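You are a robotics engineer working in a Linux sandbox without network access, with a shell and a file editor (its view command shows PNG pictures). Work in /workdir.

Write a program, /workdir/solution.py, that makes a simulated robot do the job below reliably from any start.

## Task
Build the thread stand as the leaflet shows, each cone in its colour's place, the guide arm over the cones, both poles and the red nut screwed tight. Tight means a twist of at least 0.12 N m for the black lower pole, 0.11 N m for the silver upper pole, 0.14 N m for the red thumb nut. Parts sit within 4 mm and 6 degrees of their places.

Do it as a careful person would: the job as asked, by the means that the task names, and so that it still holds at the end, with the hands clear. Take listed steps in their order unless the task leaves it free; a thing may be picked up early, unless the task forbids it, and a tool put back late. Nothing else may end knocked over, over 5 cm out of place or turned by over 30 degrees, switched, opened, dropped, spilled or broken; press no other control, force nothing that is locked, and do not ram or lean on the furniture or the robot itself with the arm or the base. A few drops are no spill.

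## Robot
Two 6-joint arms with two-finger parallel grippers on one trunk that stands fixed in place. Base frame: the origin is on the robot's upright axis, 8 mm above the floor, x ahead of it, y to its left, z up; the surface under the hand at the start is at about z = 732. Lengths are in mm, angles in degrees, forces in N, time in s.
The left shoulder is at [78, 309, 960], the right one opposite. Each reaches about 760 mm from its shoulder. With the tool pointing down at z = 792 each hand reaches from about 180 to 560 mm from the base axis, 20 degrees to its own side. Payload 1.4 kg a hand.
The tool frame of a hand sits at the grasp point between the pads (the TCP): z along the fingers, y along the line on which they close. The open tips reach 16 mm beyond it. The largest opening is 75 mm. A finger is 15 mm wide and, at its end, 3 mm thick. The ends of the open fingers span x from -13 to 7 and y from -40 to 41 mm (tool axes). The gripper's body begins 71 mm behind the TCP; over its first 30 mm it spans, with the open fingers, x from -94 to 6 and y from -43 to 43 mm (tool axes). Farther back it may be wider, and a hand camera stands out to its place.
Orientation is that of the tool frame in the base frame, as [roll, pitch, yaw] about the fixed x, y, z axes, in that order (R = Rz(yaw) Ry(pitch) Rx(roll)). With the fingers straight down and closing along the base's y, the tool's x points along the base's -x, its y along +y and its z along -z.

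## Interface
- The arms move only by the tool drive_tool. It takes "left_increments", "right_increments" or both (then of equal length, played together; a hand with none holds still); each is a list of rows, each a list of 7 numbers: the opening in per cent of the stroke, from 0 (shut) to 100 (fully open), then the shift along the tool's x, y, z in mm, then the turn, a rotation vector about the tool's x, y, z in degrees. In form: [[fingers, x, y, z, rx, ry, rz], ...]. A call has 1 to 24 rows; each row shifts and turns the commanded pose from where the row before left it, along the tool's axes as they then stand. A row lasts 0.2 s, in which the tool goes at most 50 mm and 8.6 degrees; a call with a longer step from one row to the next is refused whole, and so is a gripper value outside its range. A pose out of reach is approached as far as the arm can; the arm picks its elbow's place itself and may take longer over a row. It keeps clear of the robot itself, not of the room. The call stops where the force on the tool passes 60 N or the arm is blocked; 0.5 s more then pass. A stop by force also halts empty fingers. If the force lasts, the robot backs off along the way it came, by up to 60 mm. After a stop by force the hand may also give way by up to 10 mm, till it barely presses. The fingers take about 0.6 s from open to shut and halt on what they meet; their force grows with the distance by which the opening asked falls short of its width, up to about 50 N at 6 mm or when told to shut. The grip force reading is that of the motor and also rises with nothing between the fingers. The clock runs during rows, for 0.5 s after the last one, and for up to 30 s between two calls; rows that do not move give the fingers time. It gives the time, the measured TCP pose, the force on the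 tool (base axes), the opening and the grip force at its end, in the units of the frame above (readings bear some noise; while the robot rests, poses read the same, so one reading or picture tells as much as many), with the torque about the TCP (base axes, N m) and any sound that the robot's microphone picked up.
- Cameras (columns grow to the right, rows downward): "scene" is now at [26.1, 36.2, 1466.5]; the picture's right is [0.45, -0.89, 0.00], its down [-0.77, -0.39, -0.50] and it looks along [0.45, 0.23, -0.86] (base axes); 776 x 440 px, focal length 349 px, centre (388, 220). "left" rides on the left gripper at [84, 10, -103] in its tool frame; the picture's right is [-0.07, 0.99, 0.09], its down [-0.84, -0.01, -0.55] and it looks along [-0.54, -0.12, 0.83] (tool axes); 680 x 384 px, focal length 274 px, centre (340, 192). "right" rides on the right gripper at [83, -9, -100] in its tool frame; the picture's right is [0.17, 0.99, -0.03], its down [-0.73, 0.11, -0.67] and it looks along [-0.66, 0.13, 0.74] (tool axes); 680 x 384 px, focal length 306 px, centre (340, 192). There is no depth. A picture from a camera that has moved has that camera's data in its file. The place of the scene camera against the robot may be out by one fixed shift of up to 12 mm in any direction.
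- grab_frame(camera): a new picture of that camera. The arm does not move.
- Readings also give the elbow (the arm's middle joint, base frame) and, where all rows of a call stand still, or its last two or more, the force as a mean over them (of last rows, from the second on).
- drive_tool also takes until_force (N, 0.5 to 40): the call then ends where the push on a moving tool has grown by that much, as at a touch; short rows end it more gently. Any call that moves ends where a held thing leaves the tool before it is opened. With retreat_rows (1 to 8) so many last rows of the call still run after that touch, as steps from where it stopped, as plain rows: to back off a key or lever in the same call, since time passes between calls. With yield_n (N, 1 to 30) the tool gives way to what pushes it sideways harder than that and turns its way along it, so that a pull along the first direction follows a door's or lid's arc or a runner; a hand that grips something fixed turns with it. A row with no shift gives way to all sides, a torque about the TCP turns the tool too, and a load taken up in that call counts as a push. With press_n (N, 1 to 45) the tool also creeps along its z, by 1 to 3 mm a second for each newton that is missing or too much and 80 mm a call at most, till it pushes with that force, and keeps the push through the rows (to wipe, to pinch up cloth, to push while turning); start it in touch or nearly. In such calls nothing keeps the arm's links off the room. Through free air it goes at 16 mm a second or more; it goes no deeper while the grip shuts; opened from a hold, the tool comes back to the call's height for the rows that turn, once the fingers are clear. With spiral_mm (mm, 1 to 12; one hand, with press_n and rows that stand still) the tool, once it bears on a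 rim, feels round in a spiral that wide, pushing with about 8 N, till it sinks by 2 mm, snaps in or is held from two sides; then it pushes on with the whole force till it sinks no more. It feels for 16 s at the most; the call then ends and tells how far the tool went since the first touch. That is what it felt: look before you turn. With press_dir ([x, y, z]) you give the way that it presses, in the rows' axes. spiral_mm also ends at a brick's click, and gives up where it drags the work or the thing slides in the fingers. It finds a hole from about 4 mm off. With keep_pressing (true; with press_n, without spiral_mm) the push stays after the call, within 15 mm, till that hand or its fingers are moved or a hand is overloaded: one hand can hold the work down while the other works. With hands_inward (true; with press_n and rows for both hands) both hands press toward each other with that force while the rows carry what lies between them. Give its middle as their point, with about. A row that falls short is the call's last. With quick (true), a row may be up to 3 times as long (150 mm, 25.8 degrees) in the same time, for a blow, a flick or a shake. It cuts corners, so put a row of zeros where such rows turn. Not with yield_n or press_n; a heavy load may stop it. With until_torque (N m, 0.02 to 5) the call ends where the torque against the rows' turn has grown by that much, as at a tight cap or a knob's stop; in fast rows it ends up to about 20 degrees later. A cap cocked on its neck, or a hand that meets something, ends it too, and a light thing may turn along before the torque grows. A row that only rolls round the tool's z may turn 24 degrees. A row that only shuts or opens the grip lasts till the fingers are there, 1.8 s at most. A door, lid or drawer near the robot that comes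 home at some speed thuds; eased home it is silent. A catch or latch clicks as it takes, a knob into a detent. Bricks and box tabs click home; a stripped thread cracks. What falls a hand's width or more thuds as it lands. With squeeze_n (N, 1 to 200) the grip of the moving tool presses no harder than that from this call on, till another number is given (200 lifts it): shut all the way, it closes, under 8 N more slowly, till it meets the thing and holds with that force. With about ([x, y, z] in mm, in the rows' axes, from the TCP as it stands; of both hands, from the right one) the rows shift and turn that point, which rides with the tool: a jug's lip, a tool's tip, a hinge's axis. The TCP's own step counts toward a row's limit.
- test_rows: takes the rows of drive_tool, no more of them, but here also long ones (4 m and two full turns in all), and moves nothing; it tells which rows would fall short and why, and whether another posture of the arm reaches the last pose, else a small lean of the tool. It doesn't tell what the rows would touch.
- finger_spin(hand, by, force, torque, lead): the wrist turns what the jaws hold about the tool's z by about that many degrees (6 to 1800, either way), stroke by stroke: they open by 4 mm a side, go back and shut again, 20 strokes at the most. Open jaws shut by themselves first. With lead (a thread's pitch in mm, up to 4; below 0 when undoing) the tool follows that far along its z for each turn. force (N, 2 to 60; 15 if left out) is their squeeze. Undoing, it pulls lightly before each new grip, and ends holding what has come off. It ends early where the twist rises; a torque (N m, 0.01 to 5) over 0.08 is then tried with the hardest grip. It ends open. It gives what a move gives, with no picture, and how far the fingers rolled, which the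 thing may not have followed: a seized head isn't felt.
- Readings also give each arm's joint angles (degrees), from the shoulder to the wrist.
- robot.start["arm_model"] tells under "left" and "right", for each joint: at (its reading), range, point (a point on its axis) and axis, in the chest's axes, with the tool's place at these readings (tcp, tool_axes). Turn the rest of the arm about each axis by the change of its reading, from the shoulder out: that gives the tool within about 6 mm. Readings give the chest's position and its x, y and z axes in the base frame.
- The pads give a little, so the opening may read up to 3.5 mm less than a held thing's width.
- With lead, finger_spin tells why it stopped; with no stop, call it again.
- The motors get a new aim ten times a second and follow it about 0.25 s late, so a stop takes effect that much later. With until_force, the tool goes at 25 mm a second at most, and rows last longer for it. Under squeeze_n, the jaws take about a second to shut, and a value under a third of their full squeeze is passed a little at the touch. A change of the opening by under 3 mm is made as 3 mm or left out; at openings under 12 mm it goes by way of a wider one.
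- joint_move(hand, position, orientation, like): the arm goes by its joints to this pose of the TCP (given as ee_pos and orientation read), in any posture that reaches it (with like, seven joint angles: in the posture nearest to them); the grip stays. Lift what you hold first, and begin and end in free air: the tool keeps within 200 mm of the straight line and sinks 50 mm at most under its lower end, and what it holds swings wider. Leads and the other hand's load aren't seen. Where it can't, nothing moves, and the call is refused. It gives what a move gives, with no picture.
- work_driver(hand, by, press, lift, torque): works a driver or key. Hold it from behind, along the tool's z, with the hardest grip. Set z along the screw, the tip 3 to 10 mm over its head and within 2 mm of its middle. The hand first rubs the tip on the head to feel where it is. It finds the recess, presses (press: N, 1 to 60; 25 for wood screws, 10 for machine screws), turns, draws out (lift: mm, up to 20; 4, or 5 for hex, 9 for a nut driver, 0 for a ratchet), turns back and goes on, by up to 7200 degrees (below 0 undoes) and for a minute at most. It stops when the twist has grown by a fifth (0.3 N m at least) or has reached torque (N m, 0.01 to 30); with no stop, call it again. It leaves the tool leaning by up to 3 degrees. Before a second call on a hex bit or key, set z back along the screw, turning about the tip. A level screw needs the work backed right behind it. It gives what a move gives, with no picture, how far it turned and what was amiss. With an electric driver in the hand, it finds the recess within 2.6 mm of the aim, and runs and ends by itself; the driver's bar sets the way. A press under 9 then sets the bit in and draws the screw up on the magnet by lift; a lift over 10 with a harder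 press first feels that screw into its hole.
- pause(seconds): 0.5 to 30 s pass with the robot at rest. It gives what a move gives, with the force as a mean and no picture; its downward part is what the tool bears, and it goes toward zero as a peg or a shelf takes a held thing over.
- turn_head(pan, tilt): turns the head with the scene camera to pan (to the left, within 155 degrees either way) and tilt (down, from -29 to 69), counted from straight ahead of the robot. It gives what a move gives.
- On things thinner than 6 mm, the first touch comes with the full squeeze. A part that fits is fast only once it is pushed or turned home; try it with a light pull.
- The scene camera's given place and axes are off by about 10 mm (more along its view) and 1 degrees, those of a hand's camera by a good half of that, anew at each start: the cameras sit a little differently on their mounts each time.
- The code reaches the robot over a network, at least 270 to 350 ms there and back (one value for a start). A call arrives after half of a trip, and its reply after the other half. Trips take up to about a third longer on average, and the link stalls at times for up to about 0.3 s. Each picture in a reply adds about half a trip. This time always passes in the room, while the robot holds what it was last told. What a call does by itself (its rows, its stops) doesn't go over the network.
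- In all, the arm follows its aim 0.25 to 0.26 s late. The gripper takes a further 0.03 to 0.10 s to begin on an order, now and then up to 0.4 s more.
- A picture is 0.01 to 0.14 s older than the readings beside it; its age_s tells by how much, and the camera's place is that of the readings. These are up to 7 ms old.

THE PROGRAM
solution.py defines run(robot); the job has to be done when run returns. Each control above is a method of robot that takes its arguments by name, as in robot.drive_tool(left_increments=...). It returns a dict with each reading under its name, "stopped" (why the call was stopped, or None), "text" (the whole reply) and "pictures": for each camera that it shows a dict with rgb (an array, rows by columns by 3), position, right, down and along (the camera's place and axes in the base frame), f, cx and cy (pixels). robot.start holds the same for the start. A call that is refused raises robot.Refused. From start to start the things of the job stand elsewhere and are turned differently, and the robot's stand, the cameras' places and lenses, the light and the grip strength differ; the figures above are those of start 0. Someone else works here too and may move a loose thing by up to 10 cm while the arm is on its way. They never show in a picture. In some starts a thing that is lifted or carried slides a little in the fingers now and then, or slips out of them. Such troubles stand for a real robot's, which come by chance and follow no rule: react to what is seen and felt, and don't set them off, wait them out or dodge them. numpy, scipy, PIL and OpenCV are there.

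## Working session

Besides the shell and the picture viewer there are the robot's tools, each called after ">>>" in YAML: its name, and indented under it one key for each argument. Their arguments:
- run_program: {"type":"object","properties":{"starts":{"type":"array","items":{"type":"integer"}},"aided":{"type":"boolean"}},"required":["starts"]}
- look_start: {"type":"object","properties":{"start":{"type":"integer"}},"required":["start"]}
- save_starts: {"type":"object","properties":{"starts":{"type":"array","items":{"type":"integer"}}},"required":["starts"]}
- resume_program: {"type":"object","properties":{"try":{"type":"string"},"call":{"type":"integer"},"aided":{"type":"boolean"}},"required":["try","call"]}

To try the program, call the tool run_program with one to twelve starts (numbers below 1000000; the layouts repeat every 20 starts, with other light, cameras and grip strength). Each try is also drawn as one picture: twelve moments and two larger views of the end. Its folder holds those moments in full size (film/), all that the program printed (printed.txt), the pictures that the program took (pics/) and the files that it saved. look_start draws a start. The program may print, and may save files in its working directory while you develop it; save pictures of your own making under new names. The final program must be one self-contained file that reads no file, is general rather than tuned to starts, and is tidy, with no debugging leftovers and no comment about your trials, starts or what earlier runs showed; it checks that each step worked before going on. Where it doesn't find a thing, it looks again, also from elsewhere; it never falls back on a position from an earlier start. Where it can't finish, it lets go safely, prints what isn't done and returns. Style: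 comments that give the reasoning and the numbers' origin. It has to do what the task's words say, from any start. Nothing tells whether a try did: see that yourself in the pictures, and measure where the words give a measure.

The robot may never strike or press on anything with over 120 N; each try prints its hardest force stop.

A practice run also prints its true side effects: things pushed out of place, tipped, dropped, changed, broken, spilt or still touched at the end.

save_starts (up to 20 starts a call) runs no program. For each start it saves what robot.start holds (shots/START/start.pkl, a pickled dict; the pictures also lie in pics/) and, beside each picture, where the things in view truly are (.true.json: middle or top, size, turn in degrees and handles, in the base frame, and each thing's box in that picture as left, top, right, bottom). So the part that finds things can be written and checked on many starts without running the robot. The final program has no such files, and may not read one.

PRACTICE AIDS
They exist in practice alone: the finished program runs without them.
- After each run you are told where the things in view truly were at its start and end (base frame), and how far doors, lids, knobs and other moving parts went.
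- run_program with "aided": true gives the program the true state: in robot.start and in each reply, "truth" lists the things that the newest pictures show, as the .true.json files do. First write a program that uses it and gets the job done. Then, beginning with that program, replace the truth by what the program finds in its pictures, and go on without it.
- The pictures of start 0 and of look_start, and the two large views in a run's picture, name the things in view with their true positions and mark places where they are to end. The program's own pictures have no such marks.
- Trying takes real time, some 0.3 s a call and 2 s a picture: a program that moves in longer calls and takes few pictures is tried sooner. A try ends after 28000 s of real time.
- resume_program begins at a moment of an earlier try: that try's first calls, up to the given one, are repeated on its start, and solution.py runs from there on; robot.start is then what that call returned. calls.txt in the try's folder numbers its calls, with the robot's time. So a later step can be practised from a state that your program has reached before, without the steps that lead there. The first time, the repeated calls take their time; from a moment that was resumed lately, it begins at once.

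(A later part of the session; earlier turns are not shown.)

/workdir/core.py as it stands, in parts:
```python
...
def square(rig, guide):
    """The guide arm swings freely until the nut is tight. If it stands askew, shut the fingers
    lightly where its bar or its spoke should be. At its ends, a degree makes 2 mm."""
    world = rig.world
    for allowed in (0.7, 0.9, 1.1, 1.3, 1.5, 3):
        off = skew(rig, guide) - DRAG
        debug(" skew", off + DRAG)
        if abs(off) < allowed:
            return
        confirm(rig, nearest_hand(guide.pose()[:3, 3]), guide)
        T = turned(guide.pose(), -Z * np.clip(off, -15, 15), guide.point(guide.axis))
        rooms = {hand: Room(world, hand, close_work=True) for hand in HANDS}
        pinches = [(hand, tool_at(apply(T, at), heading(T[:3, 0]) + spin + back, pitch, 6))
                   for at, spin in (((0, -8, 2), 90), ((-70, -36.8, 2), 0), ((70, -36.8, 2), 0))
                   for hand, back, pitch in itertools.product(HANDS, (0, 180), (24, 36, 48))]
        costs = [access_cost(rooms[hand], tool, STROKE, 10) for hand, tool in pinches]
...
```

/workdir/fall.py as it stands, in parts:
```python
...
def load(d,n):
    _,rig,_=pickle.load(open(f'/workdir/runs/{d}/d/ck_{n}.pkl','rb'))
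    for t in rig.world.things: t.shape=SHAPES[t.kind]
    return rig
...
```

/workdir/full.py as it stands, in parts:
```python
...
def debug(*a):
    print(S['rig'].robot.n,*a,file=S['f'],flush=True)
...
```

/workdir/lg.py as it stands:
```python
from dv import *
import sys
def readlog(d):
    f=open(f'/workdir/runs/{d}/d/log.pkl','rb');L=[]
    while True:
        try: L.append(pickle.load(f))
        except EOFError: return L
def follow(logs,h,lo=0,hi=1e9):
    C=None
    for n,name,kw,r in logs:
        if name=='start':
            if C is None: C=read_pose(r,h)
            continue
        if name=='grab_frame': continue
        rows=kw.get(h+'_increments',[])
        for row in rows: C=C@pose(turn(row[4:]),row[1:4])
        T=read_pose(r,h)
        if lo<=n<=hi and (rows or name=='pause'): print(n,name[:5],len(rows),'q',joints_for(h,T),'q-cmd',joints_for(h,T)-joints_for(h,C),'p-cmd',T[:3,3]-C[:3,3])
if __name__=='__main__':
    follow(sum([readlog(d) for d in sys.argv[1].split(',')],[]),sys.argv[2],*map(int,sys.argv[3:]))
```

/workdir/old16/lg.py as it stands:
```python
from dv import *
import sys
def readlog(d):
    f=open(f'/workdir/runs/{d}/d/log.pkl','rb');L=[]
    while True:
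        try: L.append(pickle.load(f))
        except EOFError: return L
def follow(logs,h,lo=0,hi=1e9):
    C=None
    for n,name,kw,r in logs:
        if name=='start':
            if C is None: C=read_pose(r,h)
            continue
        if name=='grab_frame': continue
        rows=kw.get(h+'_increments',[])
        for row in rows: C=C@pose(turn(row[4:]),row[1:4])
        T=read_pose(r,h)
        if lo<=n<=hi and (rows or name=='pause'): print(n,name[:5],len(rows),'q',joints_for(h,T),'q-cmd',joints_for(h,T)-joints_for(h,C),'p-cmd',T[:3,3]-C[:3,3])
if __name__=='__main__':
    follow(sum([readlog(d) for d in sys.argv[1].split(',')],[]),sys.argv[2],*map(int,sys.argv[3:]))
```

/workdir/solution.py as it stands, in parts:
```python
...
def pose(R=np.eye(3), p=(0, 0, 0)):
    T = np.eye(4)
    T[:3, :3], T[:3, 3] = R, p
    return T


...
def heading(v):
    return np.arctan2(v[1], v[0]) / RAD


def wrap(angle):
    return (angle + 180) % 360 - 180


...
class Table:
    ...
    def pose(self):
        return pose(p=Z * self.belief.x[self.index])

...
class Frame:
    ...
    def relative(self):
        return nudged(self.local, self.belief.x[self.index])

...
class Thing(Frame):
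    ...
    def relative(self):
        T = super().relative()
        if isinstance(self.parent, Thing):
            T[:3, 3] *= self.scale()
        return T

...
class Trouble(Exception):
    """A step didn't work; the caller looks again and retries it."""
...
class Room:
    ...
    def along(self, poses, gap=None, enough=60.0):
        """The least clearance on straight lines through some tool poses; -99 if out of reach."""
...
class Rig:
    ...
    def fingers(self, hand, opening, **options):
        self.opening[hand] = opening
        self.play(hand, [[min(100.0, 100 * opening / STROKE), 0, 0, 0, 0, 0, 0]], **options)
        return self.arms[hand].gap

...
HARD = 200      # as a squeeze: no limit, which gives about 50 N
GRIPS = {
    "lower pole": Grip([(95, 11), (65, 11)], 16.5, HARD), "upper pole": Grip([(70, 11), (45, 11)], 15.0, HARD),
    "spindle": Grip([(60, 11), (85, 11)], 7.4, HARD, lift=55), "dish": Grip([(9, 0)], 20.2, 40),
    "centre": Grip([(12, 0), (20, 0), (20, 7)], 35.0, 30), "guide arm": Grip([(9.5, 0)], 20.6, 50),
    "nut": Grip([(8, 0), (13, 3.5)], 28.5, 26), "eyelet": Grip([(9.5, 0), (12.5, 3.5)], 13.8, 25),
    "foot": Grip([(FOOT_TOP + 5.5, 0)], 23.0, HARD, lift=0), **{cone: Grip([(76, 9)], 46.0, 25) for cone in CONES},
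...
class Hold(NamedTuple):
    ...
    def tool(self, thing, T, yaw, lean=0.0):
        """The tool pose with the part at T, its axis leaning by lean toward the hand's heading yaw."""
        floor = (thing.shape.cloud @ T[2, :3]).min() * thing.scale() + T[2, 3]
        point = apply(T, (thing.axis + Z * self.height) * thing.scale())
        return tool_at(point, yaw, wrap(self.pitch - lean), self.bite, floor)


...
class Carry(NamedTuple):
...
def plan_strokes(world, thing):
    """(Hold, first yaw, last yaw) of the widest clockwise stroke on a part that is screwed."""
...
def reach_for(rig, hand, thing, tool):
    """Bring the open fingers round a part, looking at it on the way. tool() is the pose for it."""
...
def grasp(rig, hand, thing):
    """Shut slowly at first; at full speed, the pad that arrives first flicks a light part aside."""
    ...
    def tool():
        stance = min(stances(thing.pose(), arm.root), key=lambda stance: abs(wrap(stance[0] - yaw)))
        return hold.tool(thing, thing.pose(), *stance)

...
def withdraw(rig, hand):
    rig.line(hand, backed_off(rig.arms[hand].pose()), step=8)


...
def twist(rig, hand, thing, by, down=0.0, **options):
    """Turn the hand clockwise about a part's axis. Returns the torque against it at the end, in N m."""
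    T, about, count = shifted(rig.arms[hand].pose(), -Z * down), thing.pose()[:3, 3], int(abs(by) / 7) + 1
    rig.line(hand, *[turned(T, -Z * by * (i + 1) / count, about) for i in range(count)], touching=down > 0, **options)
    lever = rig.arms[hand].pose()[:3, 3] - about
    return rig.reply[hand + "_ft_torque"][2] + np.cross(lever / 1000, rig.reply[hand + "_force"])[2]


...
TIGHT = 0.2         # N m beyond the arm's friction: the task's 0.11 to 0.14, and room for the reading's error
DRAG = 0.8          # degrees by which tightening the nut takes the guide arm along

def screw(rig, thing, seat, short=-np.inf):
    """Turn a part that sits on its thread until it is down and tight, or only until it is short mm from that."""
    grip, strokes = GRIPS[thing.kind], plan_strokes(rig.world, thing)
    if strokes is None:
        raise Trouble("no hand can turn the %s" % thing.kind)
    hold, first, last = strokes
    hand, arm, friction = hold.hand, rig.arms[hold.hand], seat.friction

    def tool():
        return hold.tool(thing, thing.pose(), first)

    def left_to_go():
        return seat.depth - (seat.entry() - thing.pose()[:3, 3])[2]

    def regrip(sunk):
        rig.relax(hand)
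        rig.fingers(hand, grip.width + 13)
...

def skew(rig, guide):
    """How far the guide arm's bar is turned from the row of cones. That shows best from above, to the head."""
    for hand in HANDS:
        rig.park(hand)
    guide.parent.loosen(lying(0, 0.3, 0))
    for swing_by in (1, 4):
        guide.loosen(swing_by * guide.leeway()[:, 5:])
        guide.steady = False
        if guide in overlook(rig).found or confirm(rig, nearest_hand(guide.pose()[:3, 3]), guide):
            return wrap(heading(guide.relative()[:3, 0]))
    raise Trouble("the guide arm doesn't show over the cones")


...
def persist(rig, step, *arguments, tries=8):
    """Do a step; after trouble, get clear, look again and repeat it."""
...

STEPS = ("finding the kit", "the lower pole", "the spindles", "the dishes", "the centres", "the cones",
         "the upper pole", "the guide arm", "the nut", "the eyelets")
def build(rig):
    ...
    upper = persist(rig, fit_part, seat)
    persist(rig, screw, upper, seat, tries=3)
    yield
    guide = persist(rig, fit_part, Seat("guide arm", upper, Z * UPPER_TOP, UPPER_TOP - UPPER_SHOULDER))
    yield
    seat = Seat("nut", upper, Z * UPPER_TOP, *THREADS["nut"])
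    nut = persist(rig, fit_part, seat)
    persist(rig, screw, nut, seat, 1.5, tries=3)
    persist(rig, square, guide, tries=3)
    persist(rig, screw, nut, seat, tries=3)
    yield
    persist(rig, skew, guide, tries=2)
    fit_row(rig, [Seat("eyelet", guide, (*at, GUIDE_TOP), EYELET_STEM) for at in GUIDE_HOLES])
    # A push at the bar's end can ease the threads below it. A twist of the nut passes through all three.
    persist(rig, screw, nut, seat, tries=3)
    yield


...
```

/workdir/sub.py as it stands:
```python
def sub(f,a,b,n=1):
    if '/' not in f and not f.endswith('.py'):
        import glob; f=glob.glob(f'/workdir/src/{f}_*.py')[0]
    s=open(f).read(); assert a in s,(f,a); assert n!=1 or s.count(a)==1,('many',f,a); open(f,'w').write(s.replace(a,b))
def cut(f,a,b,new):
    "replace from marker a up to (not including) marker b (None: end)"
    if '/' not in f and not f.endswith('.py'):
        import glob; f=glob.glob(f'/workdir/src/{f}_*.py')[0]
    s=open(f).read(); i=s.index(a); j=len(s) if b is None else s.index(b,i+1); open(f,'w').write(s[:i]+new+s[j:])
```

```bash
cd /workdir && cat > chk.py <<'E'
# chk.py 028 : leaflet (early head picture) beside the finished stand (last head picture)
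import sys,glob,json,cv2,numpy as np
tiles=[]
for d in sorted(glob.glob(f'runs/{sys.argv[1]}_*')):
    pics=sorted(glob.glob(d+'/pics/*_scene.png'),key=lambda f:int(f.split('/')[-1].split('_')[0]))
    last=cv2.imread(sorted(glob.glob(d+'/film/11_*'))[0]); cam=json.load(open(pics[-1][:-3]+'json'))
    same=[p for p in pics if np.allclose(json.load(open(p[:-3]+'json'))['along'],cam['along'],atol=0.02)]
    first=cv2.imread(same[0]); last=cv2.resize(last,first.shape[1::-1])
    b,g,r=[last[...,i].astype(int) for i in range(3)]
    m=((g>r+30)&(g>b+15)&(np.abs(last.astype(int)-first).sum(2)>60)).astype(np.uint8); m[:,:200]=0
    n,l,st,c=cv2.connectedComponentsWithStats(cv2.dilate(m,np.ones((5,5)))); u,v=c[1+st[1:,4].argmax()]
    t=[cv2.resize(cv2.getRectSubPix(im,(w,160),(float(u+du),float(v+dv))),None,fx=2.4,fy=2.4,interpolation=cv2.INTER_CUBIC) for im,w,du,dv in ((first,210,-25,-25),(last,130,0,25))]
    t=np.hstack(t); cv2.putText(t,d[5:],(4,16),0,0.6,(0,0,255),2); tiles.append(t)
for k in range(0,len(tiles),6):
    T=tiles[k:k+6]; T+= [0*T[0]]*(len(T)%2)
    cv2.imwrite(f'chk{k//6}.png',np.vstack([np.hstack(T[i:i+2]) for i in range(0,len(T),2)]))
E
python3 chk.py 028; ls chk*.png
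```

```text
chk0.png
chk1.png
```

View /workdir/chk0.png

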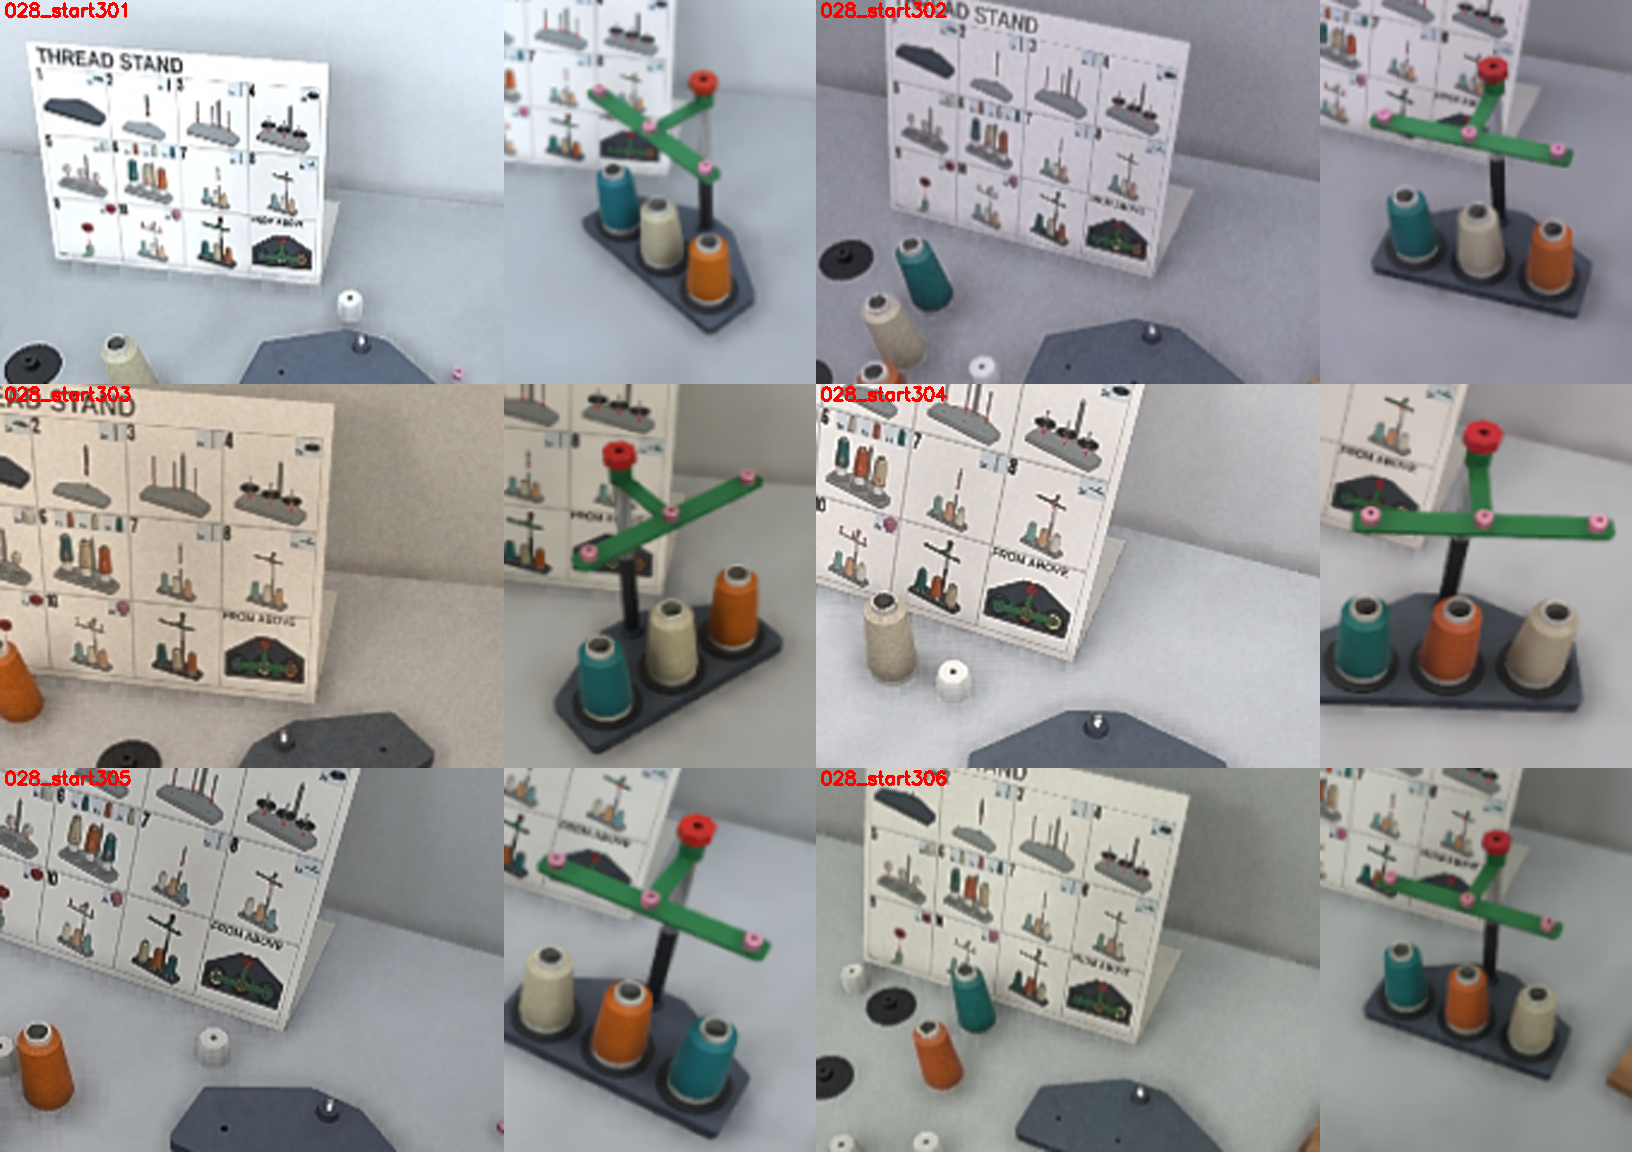

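View /workdir/chk1.png

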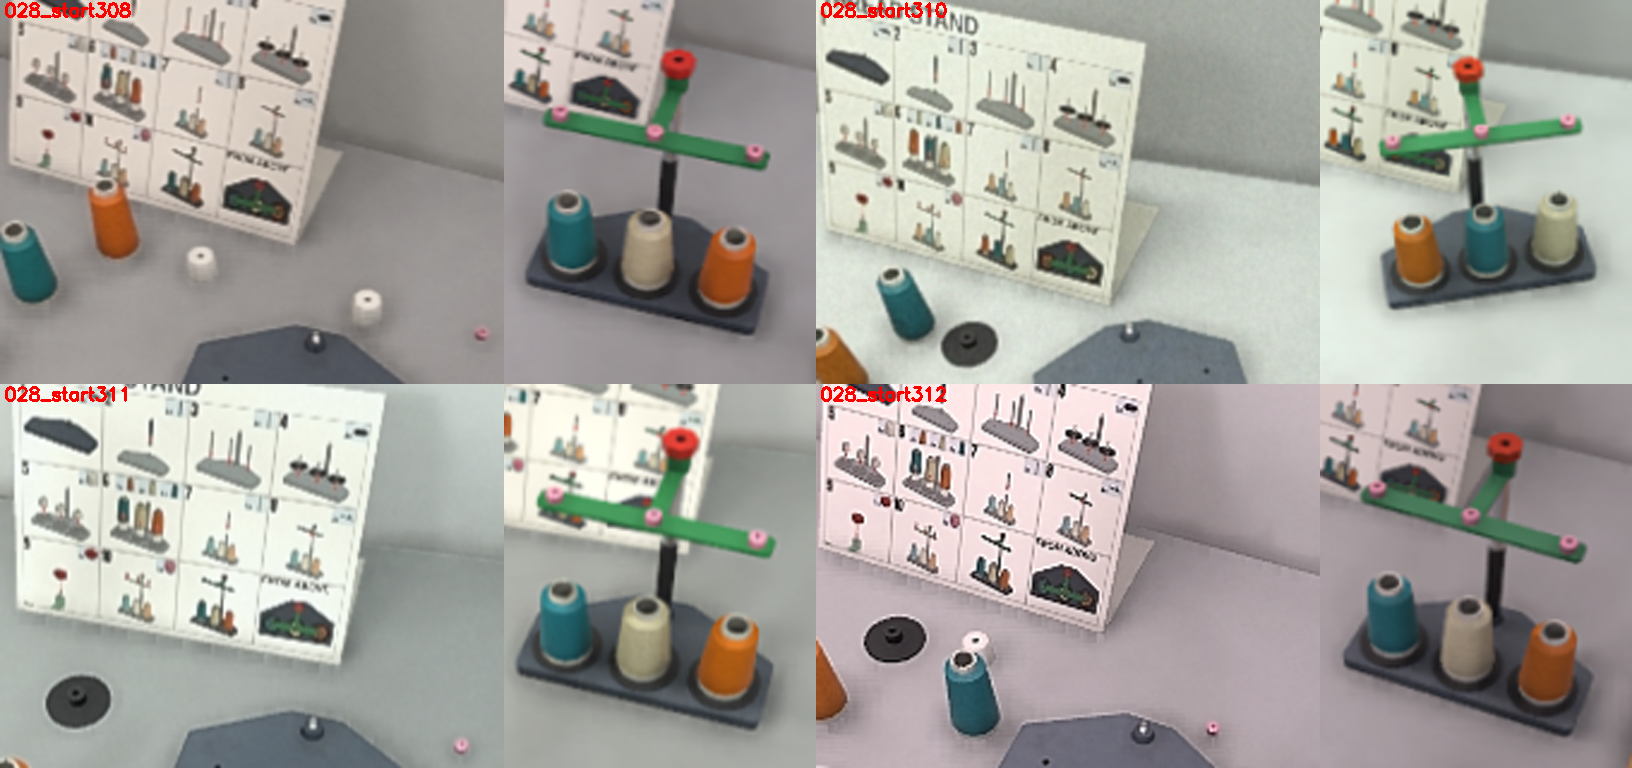

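```bash
cd /workdir && cat gy.py; python3 gy.py 027; grep -h "skew" runs/027_start*/d/out.txt | tr '\n' ';'
```

```text
"""true skew of the guide at each step, and final offsets in the foot's frame (aided runs)"""
import sys,re;sys.path[:0]=['/workdir']
from lg import *
for d in sorted(glob.glob(f'runs/{sys.argv[1]}*')):
    L=readlog(d[5:]);marks={int(m[1]):m[2] for l in open(d+'/d/out.txt') for m in [re.match(r'(\d+) == done (\w+)',l)] if m}
    K={};out=[];ey=[]
    for n,name,kw,r in L:
        for t in r.get('truth',[]):
            k=NAME.get(t['name']);K[k]=t
            if k=='eyelet' and t['centre'][2]>960: ey=[e for e in ey if norm(np.subtract(e,t['centre']))>30]+[t['centre']]
        if n in marks and (marks[n]=='end' or int(marks[n])>=19) and K.get('guide arm',{'centre':[0,0,0]})['centre'][2]>950: out.append('%s:%.1f'%(marks[n],wrap(K['guide arm']['yaw']-K['foot']['yaw'])))
    if not out: continue
    f=K['foot'];loc=lambda c:(turn(-Z*f['yaw'])@np.subtract(c,f['centre']))[:2].round(1).tolist()
    print(d[5:],*out,'eyelets',sorted(loc(t['centre']) for t in r['truth'] if NAME.get(t['name'])=='eyelet'),'nut',loc(K['nut']['centre']))
027_start129 20:1.0 21:1.0 22:2.0 23:2.0 24:1.0 25:1.0 26:1.0 27:1.0 28:1.0 29:1.0 end:1.0 eyelets [[-82.7, -27.8], [0.3, -26.3], [83.2, -25.8]] nut [-0.7, 45.5]
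027_start134 20:1.0 21:1.0 22:2.0 23:2.0 24:1.0 25:1.0 26:1.0 27:1.0 28:1.0 29:1.0 end:1.0 eyelets [[-84.9, -28.8], [0.8, -28.4], [86.7, -26.6]] nut [-0.2, 47.5]
027_start136 20:0.0 21:0.0 22:-1.0 23:1.0 24:0.0 25:0.0 26:0.0 27:0.0 28:0.0 29:0.0 end:0.0 eyelets [[-83.4, -25.9], [-0.2, -26.1], [82.0, -26.3]] nut [-0.1, 45.1]
027_start137 20:0.0 21:0.0 22:0.0 23:0.0 24:-1.0 25:-1.0 26:-1.0 27:-1.0 28:-1.0 29:-1.0 end:-1.0 eyelets [[-86.6, -24.5], [-2.5, -27.0], [81.5, -28.6]] nut [-0.8, 47.0]
027_start200 20:-1.0 21:0.0 22:0.0 23:0.0 24:-2.0 25:-2.0 26:-2.0 27:-2.0 28:-2.0 29:-2.0 end:-2.0 eyelets [[-86.6, -23.9], [-1.6, -26.8], [82.0, -30.0]] nut [0.1, 46.1]
027_start202 20:-1.0 21:-1.0 22:-1.0 23:1.0 24:0.0 25:0.0 26:0.0 27:0.0 28:0.0 29:0.0 end:0.0 eyelets [[-82.6, -26.4], [0.5, -27.0], [83.5, -27.5]] nut [1.2, 45.0]
027_start204 20:0.0 21:1.0 22:-1.0 23:2.0 24:1.0 25:1.0 26:1.0 27:1.0 28:4.0 29:1.0 end:1.0 eyelets [[-81.3, -27.4], [0.2, -25.7], [83.2, -26.4]] nut [0.2, 45.1]
027_start7 20:1.0 21:2.0 22:3.0 23:2.0 24:1.0 25:1.0 26:1.0 27:1.0 28:1.0 29:1.0 end:1.0 eyelets [[-84.5, -28.1], [1.6, -28.3], [87.5, -27.1]] nut [-0.0, 47.6]
1104  skew 0.4947879305244385;1161 == done 25 skew guide arm t=2087 real 2726 cpu 112;1023  skew 1.176002395097811;1075 == done 25 skew guide arm t=1971 real 2638 cpu 93;1058  skew -0.986458904869977;1077  skew 0.5585320936392293;1151 == done 25 skew guide arm t=2052 real 2711 cpu 161;1061  skew 0.36537122939205346;1144 == done 25 skew guide arm t=1992 real 2863 cpu 103;1027  skew -0.5559764867426225;1049  skew 0.02809893858648138;1108 == done 25 skew guide arm t=1879 real 2658 cpu 105;998  skew -0.8544081889654365;1013  skew 1.0135227608303126;1057 == done 25 skew guide arm t=1970 real 2587 cpu 154;999  skew -0.7809286626246603;1017  skew 1.9019068408759665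;1037  skew 1.8174342869264137;1105 == done 25 skew guide arm t=1997 real 2841 cpu 116;1003  skew 1.6392347265744718;1025  skew 1.319980611028285;1089 == done 25 skew guide arm t=1984 real 2672 cpu 119;
```

```bash
cd /workdir && head -c 1500 runs/028_start301/calls.txt; echo; grep -il "thud" runs/028_*/calls.txt; cat runs/028_start301/printed.txt; cat f.sh; ls src
```

```text
1 4.0 s drive_tool
2 7.7 s drive_tool
3 9.1 s turn_head
4 9.4 s grab_frame
5 12.1 s turn_head
6 12.3 s grab_frame
7 14.5 s turn_head
8 14.8 s grab_frame
9 18.4 s drive_tool
10 18.7 s grab_frame
11 20.3 s drive_tool
12 20.6 s grab_frame
13 22.8 s drive_tool
14 23.1 s grab_frame
15 25.4 s drive_tool
16 25.7 s grab_frame
17 27.7 s drive_tool
18 28.0 s grab_frame
19 31.0 s drive_tool
20 31.3 s grab_frame
21 34.0 s drive_tool
22 34.2 s grab_frame
23 37.2 s drive_tool
24 37.5 s grab_frame
25 39.2 s drive_tool
26 43.8 s drive_tool
27 49.5 s drive_tool
28 50.5 s drive_tool
29 50.8 s grab_frame
30 52.4 s drive_tool
31 52.7 s grab_frame
32 54.9 s drive_tool
33 55.1 s grab_frame
34 57.4 s drive_tool
35 57.7 s grab_frame
36 59.9 s drive_tool
37 60.1 s grab_frame
38 62.2 s drive_tool
39 62.5 s grab_frame
40 64.8 s drive_tool
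41 65.1 s grab_frame
42 67.1 s drive_tool
43 67.4 s grab_frame
44 69.1 s drive_tool
45 74.7 s drive_tool
46 76.5 s drive_tool
47 78.1 s turn_head
48 78.4 s grab_frame
49 82.2 s drive_tool
50 82.6 s grab_frame
51 86.6 s drive_tool
52 86.9 s grab_frame
53 89.8 s drive_tool
54 90.1 s grab_frame
55 92.2 s drive_tool
56 92.5 s grab_frame
57 99.1 s drive_tool
58 103.6 s drive_tool
59 103.9 s grab_frame
60 107.0 s drive_tool
61 107.3 s grab_frame
62 109.4 s drive_tool
63 109.7 s grab_frame
64 116.2 s drive_tool
65 121.9 s drive_tool
66 123.0 s drive_tool
67 123.3 s grab_frame
68 126.2 s drive_tool
69 126.5 s grab_frame
70 128.5 s drive_tool
71 128.8 s grab_frame
72 133.5 s g
Trying again: the orange cone slipped out of the fingers
The thread stand is built. Tightened to: lower pole 0.35 N m, nut 0.49 N m, upper pole 0.37 N m.
#!/bin/bash
# f.sh [args of full.go]
cd /workdir; cat src/[a-y]_*.py > core.py; echo "import sys; sys.path.insert(0,'/workdir')
import full
def run(robot): full.go(robot,$1)" > solution.py; python3 -c "import full"; python3 -m pyflakes core.py 2>/dev/null | grep -v "'trace'\|'debug'"
a_geom.py
b_shapes.py
c_kin.py
d_world.py
e_find.py
f_motion.py
g_look.py
h_plan.py
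i_skills.py
j_main.py
```

```bash
cd /workdir && cat x.sh full.py; sed -n '/^def plan_strokes/,/^$/p' src/h_plan.py; grep -h "== done 25" runs/027_start*/d/out.txt; ls -d runs/027*
```

```text
#!/bin/bash
# x.sh: experiment on stdin -> solution.py importing core
cd /workdir; cat src/[a-y]_*.py > core.py; { echo "import sys; sys.path.insert(0,'/workdir')
from dv import *
from rec import *
import core"; cat; } > solution.py; python3 -c "import ast;ast.parse(open('solution.py').read());import core"
"""practice wrapper round core.build: log, overlays, checkpoints"""
import sys; sys.path.insert(0,'/workdir')
from dv import *
from rec import Rec
import core,traceback,builtins
S={}
def debug(*a):
    print(S['rig'].robot.n,*a,file=S['f'],flush=True)
def trace(rig,h,tag,thing,seat):
    r=rig.reply;extra=[l for l in r['text'].split('\n') if not l.startswith(('left','right','chest','head','t:')) and l.strip()]
    debug('  ',tag,turn(-Z*yaw_of(rig.arms[h].pose()))@(thing.point(thing.axis)-seat.entry()),'m %.2f'%(thing.match or 0),'F',r[h+'_force'],r[h+'_finger_gap'])
core.trace=trace;core.debug=debug;core.print=lambda *a:debug('!!',*a)
_ku=core.keep_up
def ku(w,v):
    before=list(w.things);f=_ku(w,v)
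    if S:
        cv2.imwrite(f"d/o{S['rig'].robot.n:04d}.jpg",overlay(w,v),[1,88])
        gone=[(t.kind,t.pose()[:2,3].round().tolist()) for t in before if t not in w.things]
        if gone or not f: debug('forgot',gone,'found',len(f))
    return f
core.keep_up=ku
_rf=core.refit
def rf(w,v,t):
    A=t.pose();m=t.support;ok=_rf(w,v,t)
    if ok and S and (t.parent is not w.table or apart(A,t.pose())[0]>4): debug('refit',t.kind,'%.1f mm %.1f deg'%apart(A,t.pose()),'%.2f>%.2f'%(m,t.support))
    return ok
core.refit=rf
_call=Rig.call
def call(self,c,**k):
    s=_call(self,c,**k);extra=[l for l in self.reply['text'].split('\n') if not l.startswith(('left','right','chest','head','t:')) and l.strip()]
    if extra: debug('  >',' | '.join(extra)[:160])
    return s
Rig.call=call
def ck(name):
    rig=S['rig'];robot=rig.robot;rig.robot=None;pickle.dump((robot.n,rig,S['res']),open(f'd/ck_{robot.n}.pkl','wb'));rig.robot=robot
    debug('== done',name,'t=%.0f'%rig.reply['t'],'real %.0f cpu %.0f'%(time.time()-S['t0'],time.process_time()))
class Enough(Exception): pass
def memo(f):
    def g(rig,*a,**k):
        i=S['i'];S['i']+=1
        if i<len(S['res']): return S['res'][i]
        if i>=S['upto']: raise Enough
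        r=f(rig,*a,**k);S['res'].append(r)
        if i==0: debug(r,[(k,len(rig.world.all(k))) for k in KIT if len(rig.world.all(k))!=KIT[k]],'foot',rig.world.one('foot').pose()[:3,3],'size',rig.world.belief.x[rig.world.size])
        ck('%d %s'%(i,' '.join(getattr(x,'__name__',None) or getattr(x,'kind','') for x in a[:2])));return r
    return g
core.persist=memo(core.persist)
def start(robot,path=None,upto=99):
    if path:
        n,rig,res=pickle.load(open(path,'rb'));rig.robot=Rec(robot,n)
        for t in rig.world.things: t.shape=SHAPES[t.kind]
    else: rig=Rig(Rec(robot));res=[]
    S.update(rig=rig,res=res,i=0,f=open('d/out.txt','w'),t0=time.time(),upto=upto);return rig
def go(robot,path=None,upto=99):
    rig=start(robot,path,upto)
    try:
        for _ in build(rig): pass
        debug('BUILT');print('built')
    except Enough: pass
    except Exception as e: debug('FAILED',traceback.format_exc()[-900:]);print('failed',S['i'],repr(e)[:150])
    try: clear_hands(rig,True);overlook(rig)
    except Exception as e: debug('END',repr(e))
    ck('end')
def plan_strokes(world, thing):
    """(Hold, first yaw, last yaw) of the widest clockwise stroke on a part that is screwed."""
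    grip, T, best = GRIPS[thing.kind], thing.pose(), (-np.inf, None)
    for hand in HANDS:
        room = Room(world, hand, [thing], close_work=True)
        for pitch, place in itertools.product(range(0, 85, 6), grip.places):
            hold, run = Hold(hand, *place, pitch), []
            for yaw in heading(T[:3, 3] - room.arm.root) + np.arange(-50, 51, 10):
                tool = hold.tool(thing, shifted(T, -Z * 4), yaw)      # it sinks as it is screwed
                q = room.arm.solve(tool)
                free = (joint_room(q) > 5 and room.around(q, grip.gap, 12) > 10 and fits_hand(thing, T, tool)
                        and joint_room(room.arm.solve(backed_off(shifted(tool, Z * 6)))) > 1)
                run = run + [(yaw, q[2])] if free else []
                merit = len(run) - abs(pitch - BEST_PITCH) / 20 - max(0, 60 - min([60] + [e for _, e in run])) / 7
                if len(run) > 2 and merit > best[0]:
                    best = merit, (hold, run[-1][0], run[0][0])
    return best[1]
1161 == done 25 skew guide arm t=2087 real 2726 cpu 112
1075 == done 25 skew guide arm t=1971 real 2638 cpu 93
1151 == done 25 skew guide arm t=2052 real 2711 cpu 161
1144 == done 25 skew guide arm t=1992 real 2863 cpu 103
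1108 == done 25 skew guide arm t=1879 real 2658 cpu 105
1057 == done 25 skew guide arm t=1970 real 2587 cpu 154
1105 == done 25 skew guide arm t=1997 real 2841 cpu 116
1089 == done 25 skew guide arm t=1984 real 2672 cpu 119
runs/027_start129
runs/027_start134
runs/027_start136
runs/027_start137
runs/027_start200
runs/027_start202
runs/027_start204
runs/027_start7
```

```bash
cd /workdir && cat > p.py <<'E'
from sub import *
sub('h','''                    best = merit, (hold, run[-1][0], run[0][0])
    return best[1]''','''                    best = merit, (hold, run[-1][0], run[0][0])
    if best[1] is None:
        raise Trouble("no hand can turn the %s" % thing.kind)
    return best[1]''')
sub('i','''    grip, strokes = GRIPS[thing.kind], plan_strokes(rig.world, thing)
    if strokes is None:
        raise Trouble("no hand can turn the %s" % thing.kind)
    hold, first, last = strokes
    hand, arm, friction = hold.hand, rig.arms[hold.hand], seat.friction
    debug("strokes", strokes)
''','''    hold, first, last = plan_strokes(rig.world, thing)
    hand, arm, grip, friction = hold.hand, rig.arms[hold.hand], GRIPS[thing.kind], seat.friction
    debug("strokes", (hold, first, last))
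''')
sub('i','DRAG = 0.8 ','DRAG = 1.3 ')
sub('i','''def skew(rig, guide):''','''def ease(rig, nut):
    """Undo the nut by 30 degrees, of which the soft arm loses about half."""
    hold, first, last = plan_strokes(rig.world, nut)
    reach_for(rig, hold.hand, nut, lambda: hold.tool(nut, nut.pose(), last))
    grasp(rig, hold.hand, nut)
    rig.fingers(hold.hand, 0, squeeze_n=HARD)
    nut.twist = None
    twist(rig, hold.hand, nut, max(-30, last - first))
    rig.fingers(hold.hand, GRIPS["nut"].gap)
    withdraw(rig, hold.hand)


def skew(rig, guide):''')
sub('i','''            return wrap(heading(guide.relative()[:3, 0]))
''','''            debug(" skew", wrap(heading(guide.relative()[:3, 0])))
            return wrap(heading(guide.relative()[:3, 0]))
''')
sub('i','''        debug(" skew", off + DRAG)
''','')
sub('j','''    persist(rig, square, guide, tries=3)
    persist(rig, screw, nut, seat, tries=3)
    yield
    persist(rig, skew, guide, tries=2)
''','''    clamp_guide(rig, guide, nut, seat)
    yield
''')
sub('j','''    persist(rig, screw, nut, seat, tries=3)
    yield


def run''','''    persist(rig, screw, nut, seat, tries=3)
    persist(rig, skew, guide, tries=2)
    yield


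def run''')
sub('j','''STEPS = (''','''ALLOWED = (1.6, 2, 4)


def clamp_guide(rig, guide, nut, seat):
    """Square the guide arm and tighten the nut; again, if that has taken the arm too far along.
    At 2 degrees, the outer eyelets would be 4 mm beside their cones."""
    for allowed in ALLOWED:
        if nut.twist is not None:
            persist(rig, ease, nut, tries=3)
        persist(rig, square, guide, tries=3)
        persist(rig, screw, nut, seat, tries=3)
        if abs(persist(rig, skew, guide, tries=2)) < allowed:
            return
    raise Trouble("the guide arm stays askew")


STEPS = (''')
E
python3 p.py; grep -n "plan_strokes" src/*.py; ./f.sh; sed -i 's/^def run/full.core.ALLOWED=(0,2,4)\ndef run/' solution.py; cat solution.py; df -h /workdir | tail -1; du -sh runs
```

```text
src/h_plan.py:195:def plan_strokes(world, thing):
src/i_skills.py:275:    hold, first, last = plan_strokes(rig.world, thing)
src/i_skills.py:342:    hold, first, last = plan_strokes(rig.world, nut)
import sys; sys.path.insert(0,'/workdir')
import full
full.core.ALLOWED=(0,2,4)
def run(robot): full.go(robot,)
/dev/vda        252G   19G   63G  24% /
15G	runs
```

```bash
cd /workdir && cat solution.py && ls runs | tail -3 && grep -n "def clamp_guide" -A14 core.py
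```

```text
import sys; sys.path.insert(0,'/workdir')
import full
full.core.ALLOWED=(0,2,4)
def run(robot): full.go(robot,)
028_start310
028_start311
028_start312
2620:def clamp_guide(rig, guide, nut, seat):
2621-    """Square the guide arm and tighten the nut; again, if that has taken the arm too far along.
2622-    At 2 degrees, the outer eyelets would be 4 mm beside their cones."""
2623-    for allowed in ALLOWED:
2624-        if nut.twist is not None:
2625-            persist(rig, ease, nut, tries=3)
2626-        persist(rig, square, guide, tries=3)
2627-        persist(rig, screw, nut, seat, tries=3)
2628-        if abs(persist(rig, skew, guide, tries=2)) < allowed:
2629-            return
2630-    raise Trouble("the guide arm stays askew")
2631-
2632-
2633-STEPS = ("finding the kit", "the lower pole", "the spindles", "the dishes", "the centres", "the cones",
2634-         "the upper pole", "the guide arm", "the nut", "the eyelets")
```

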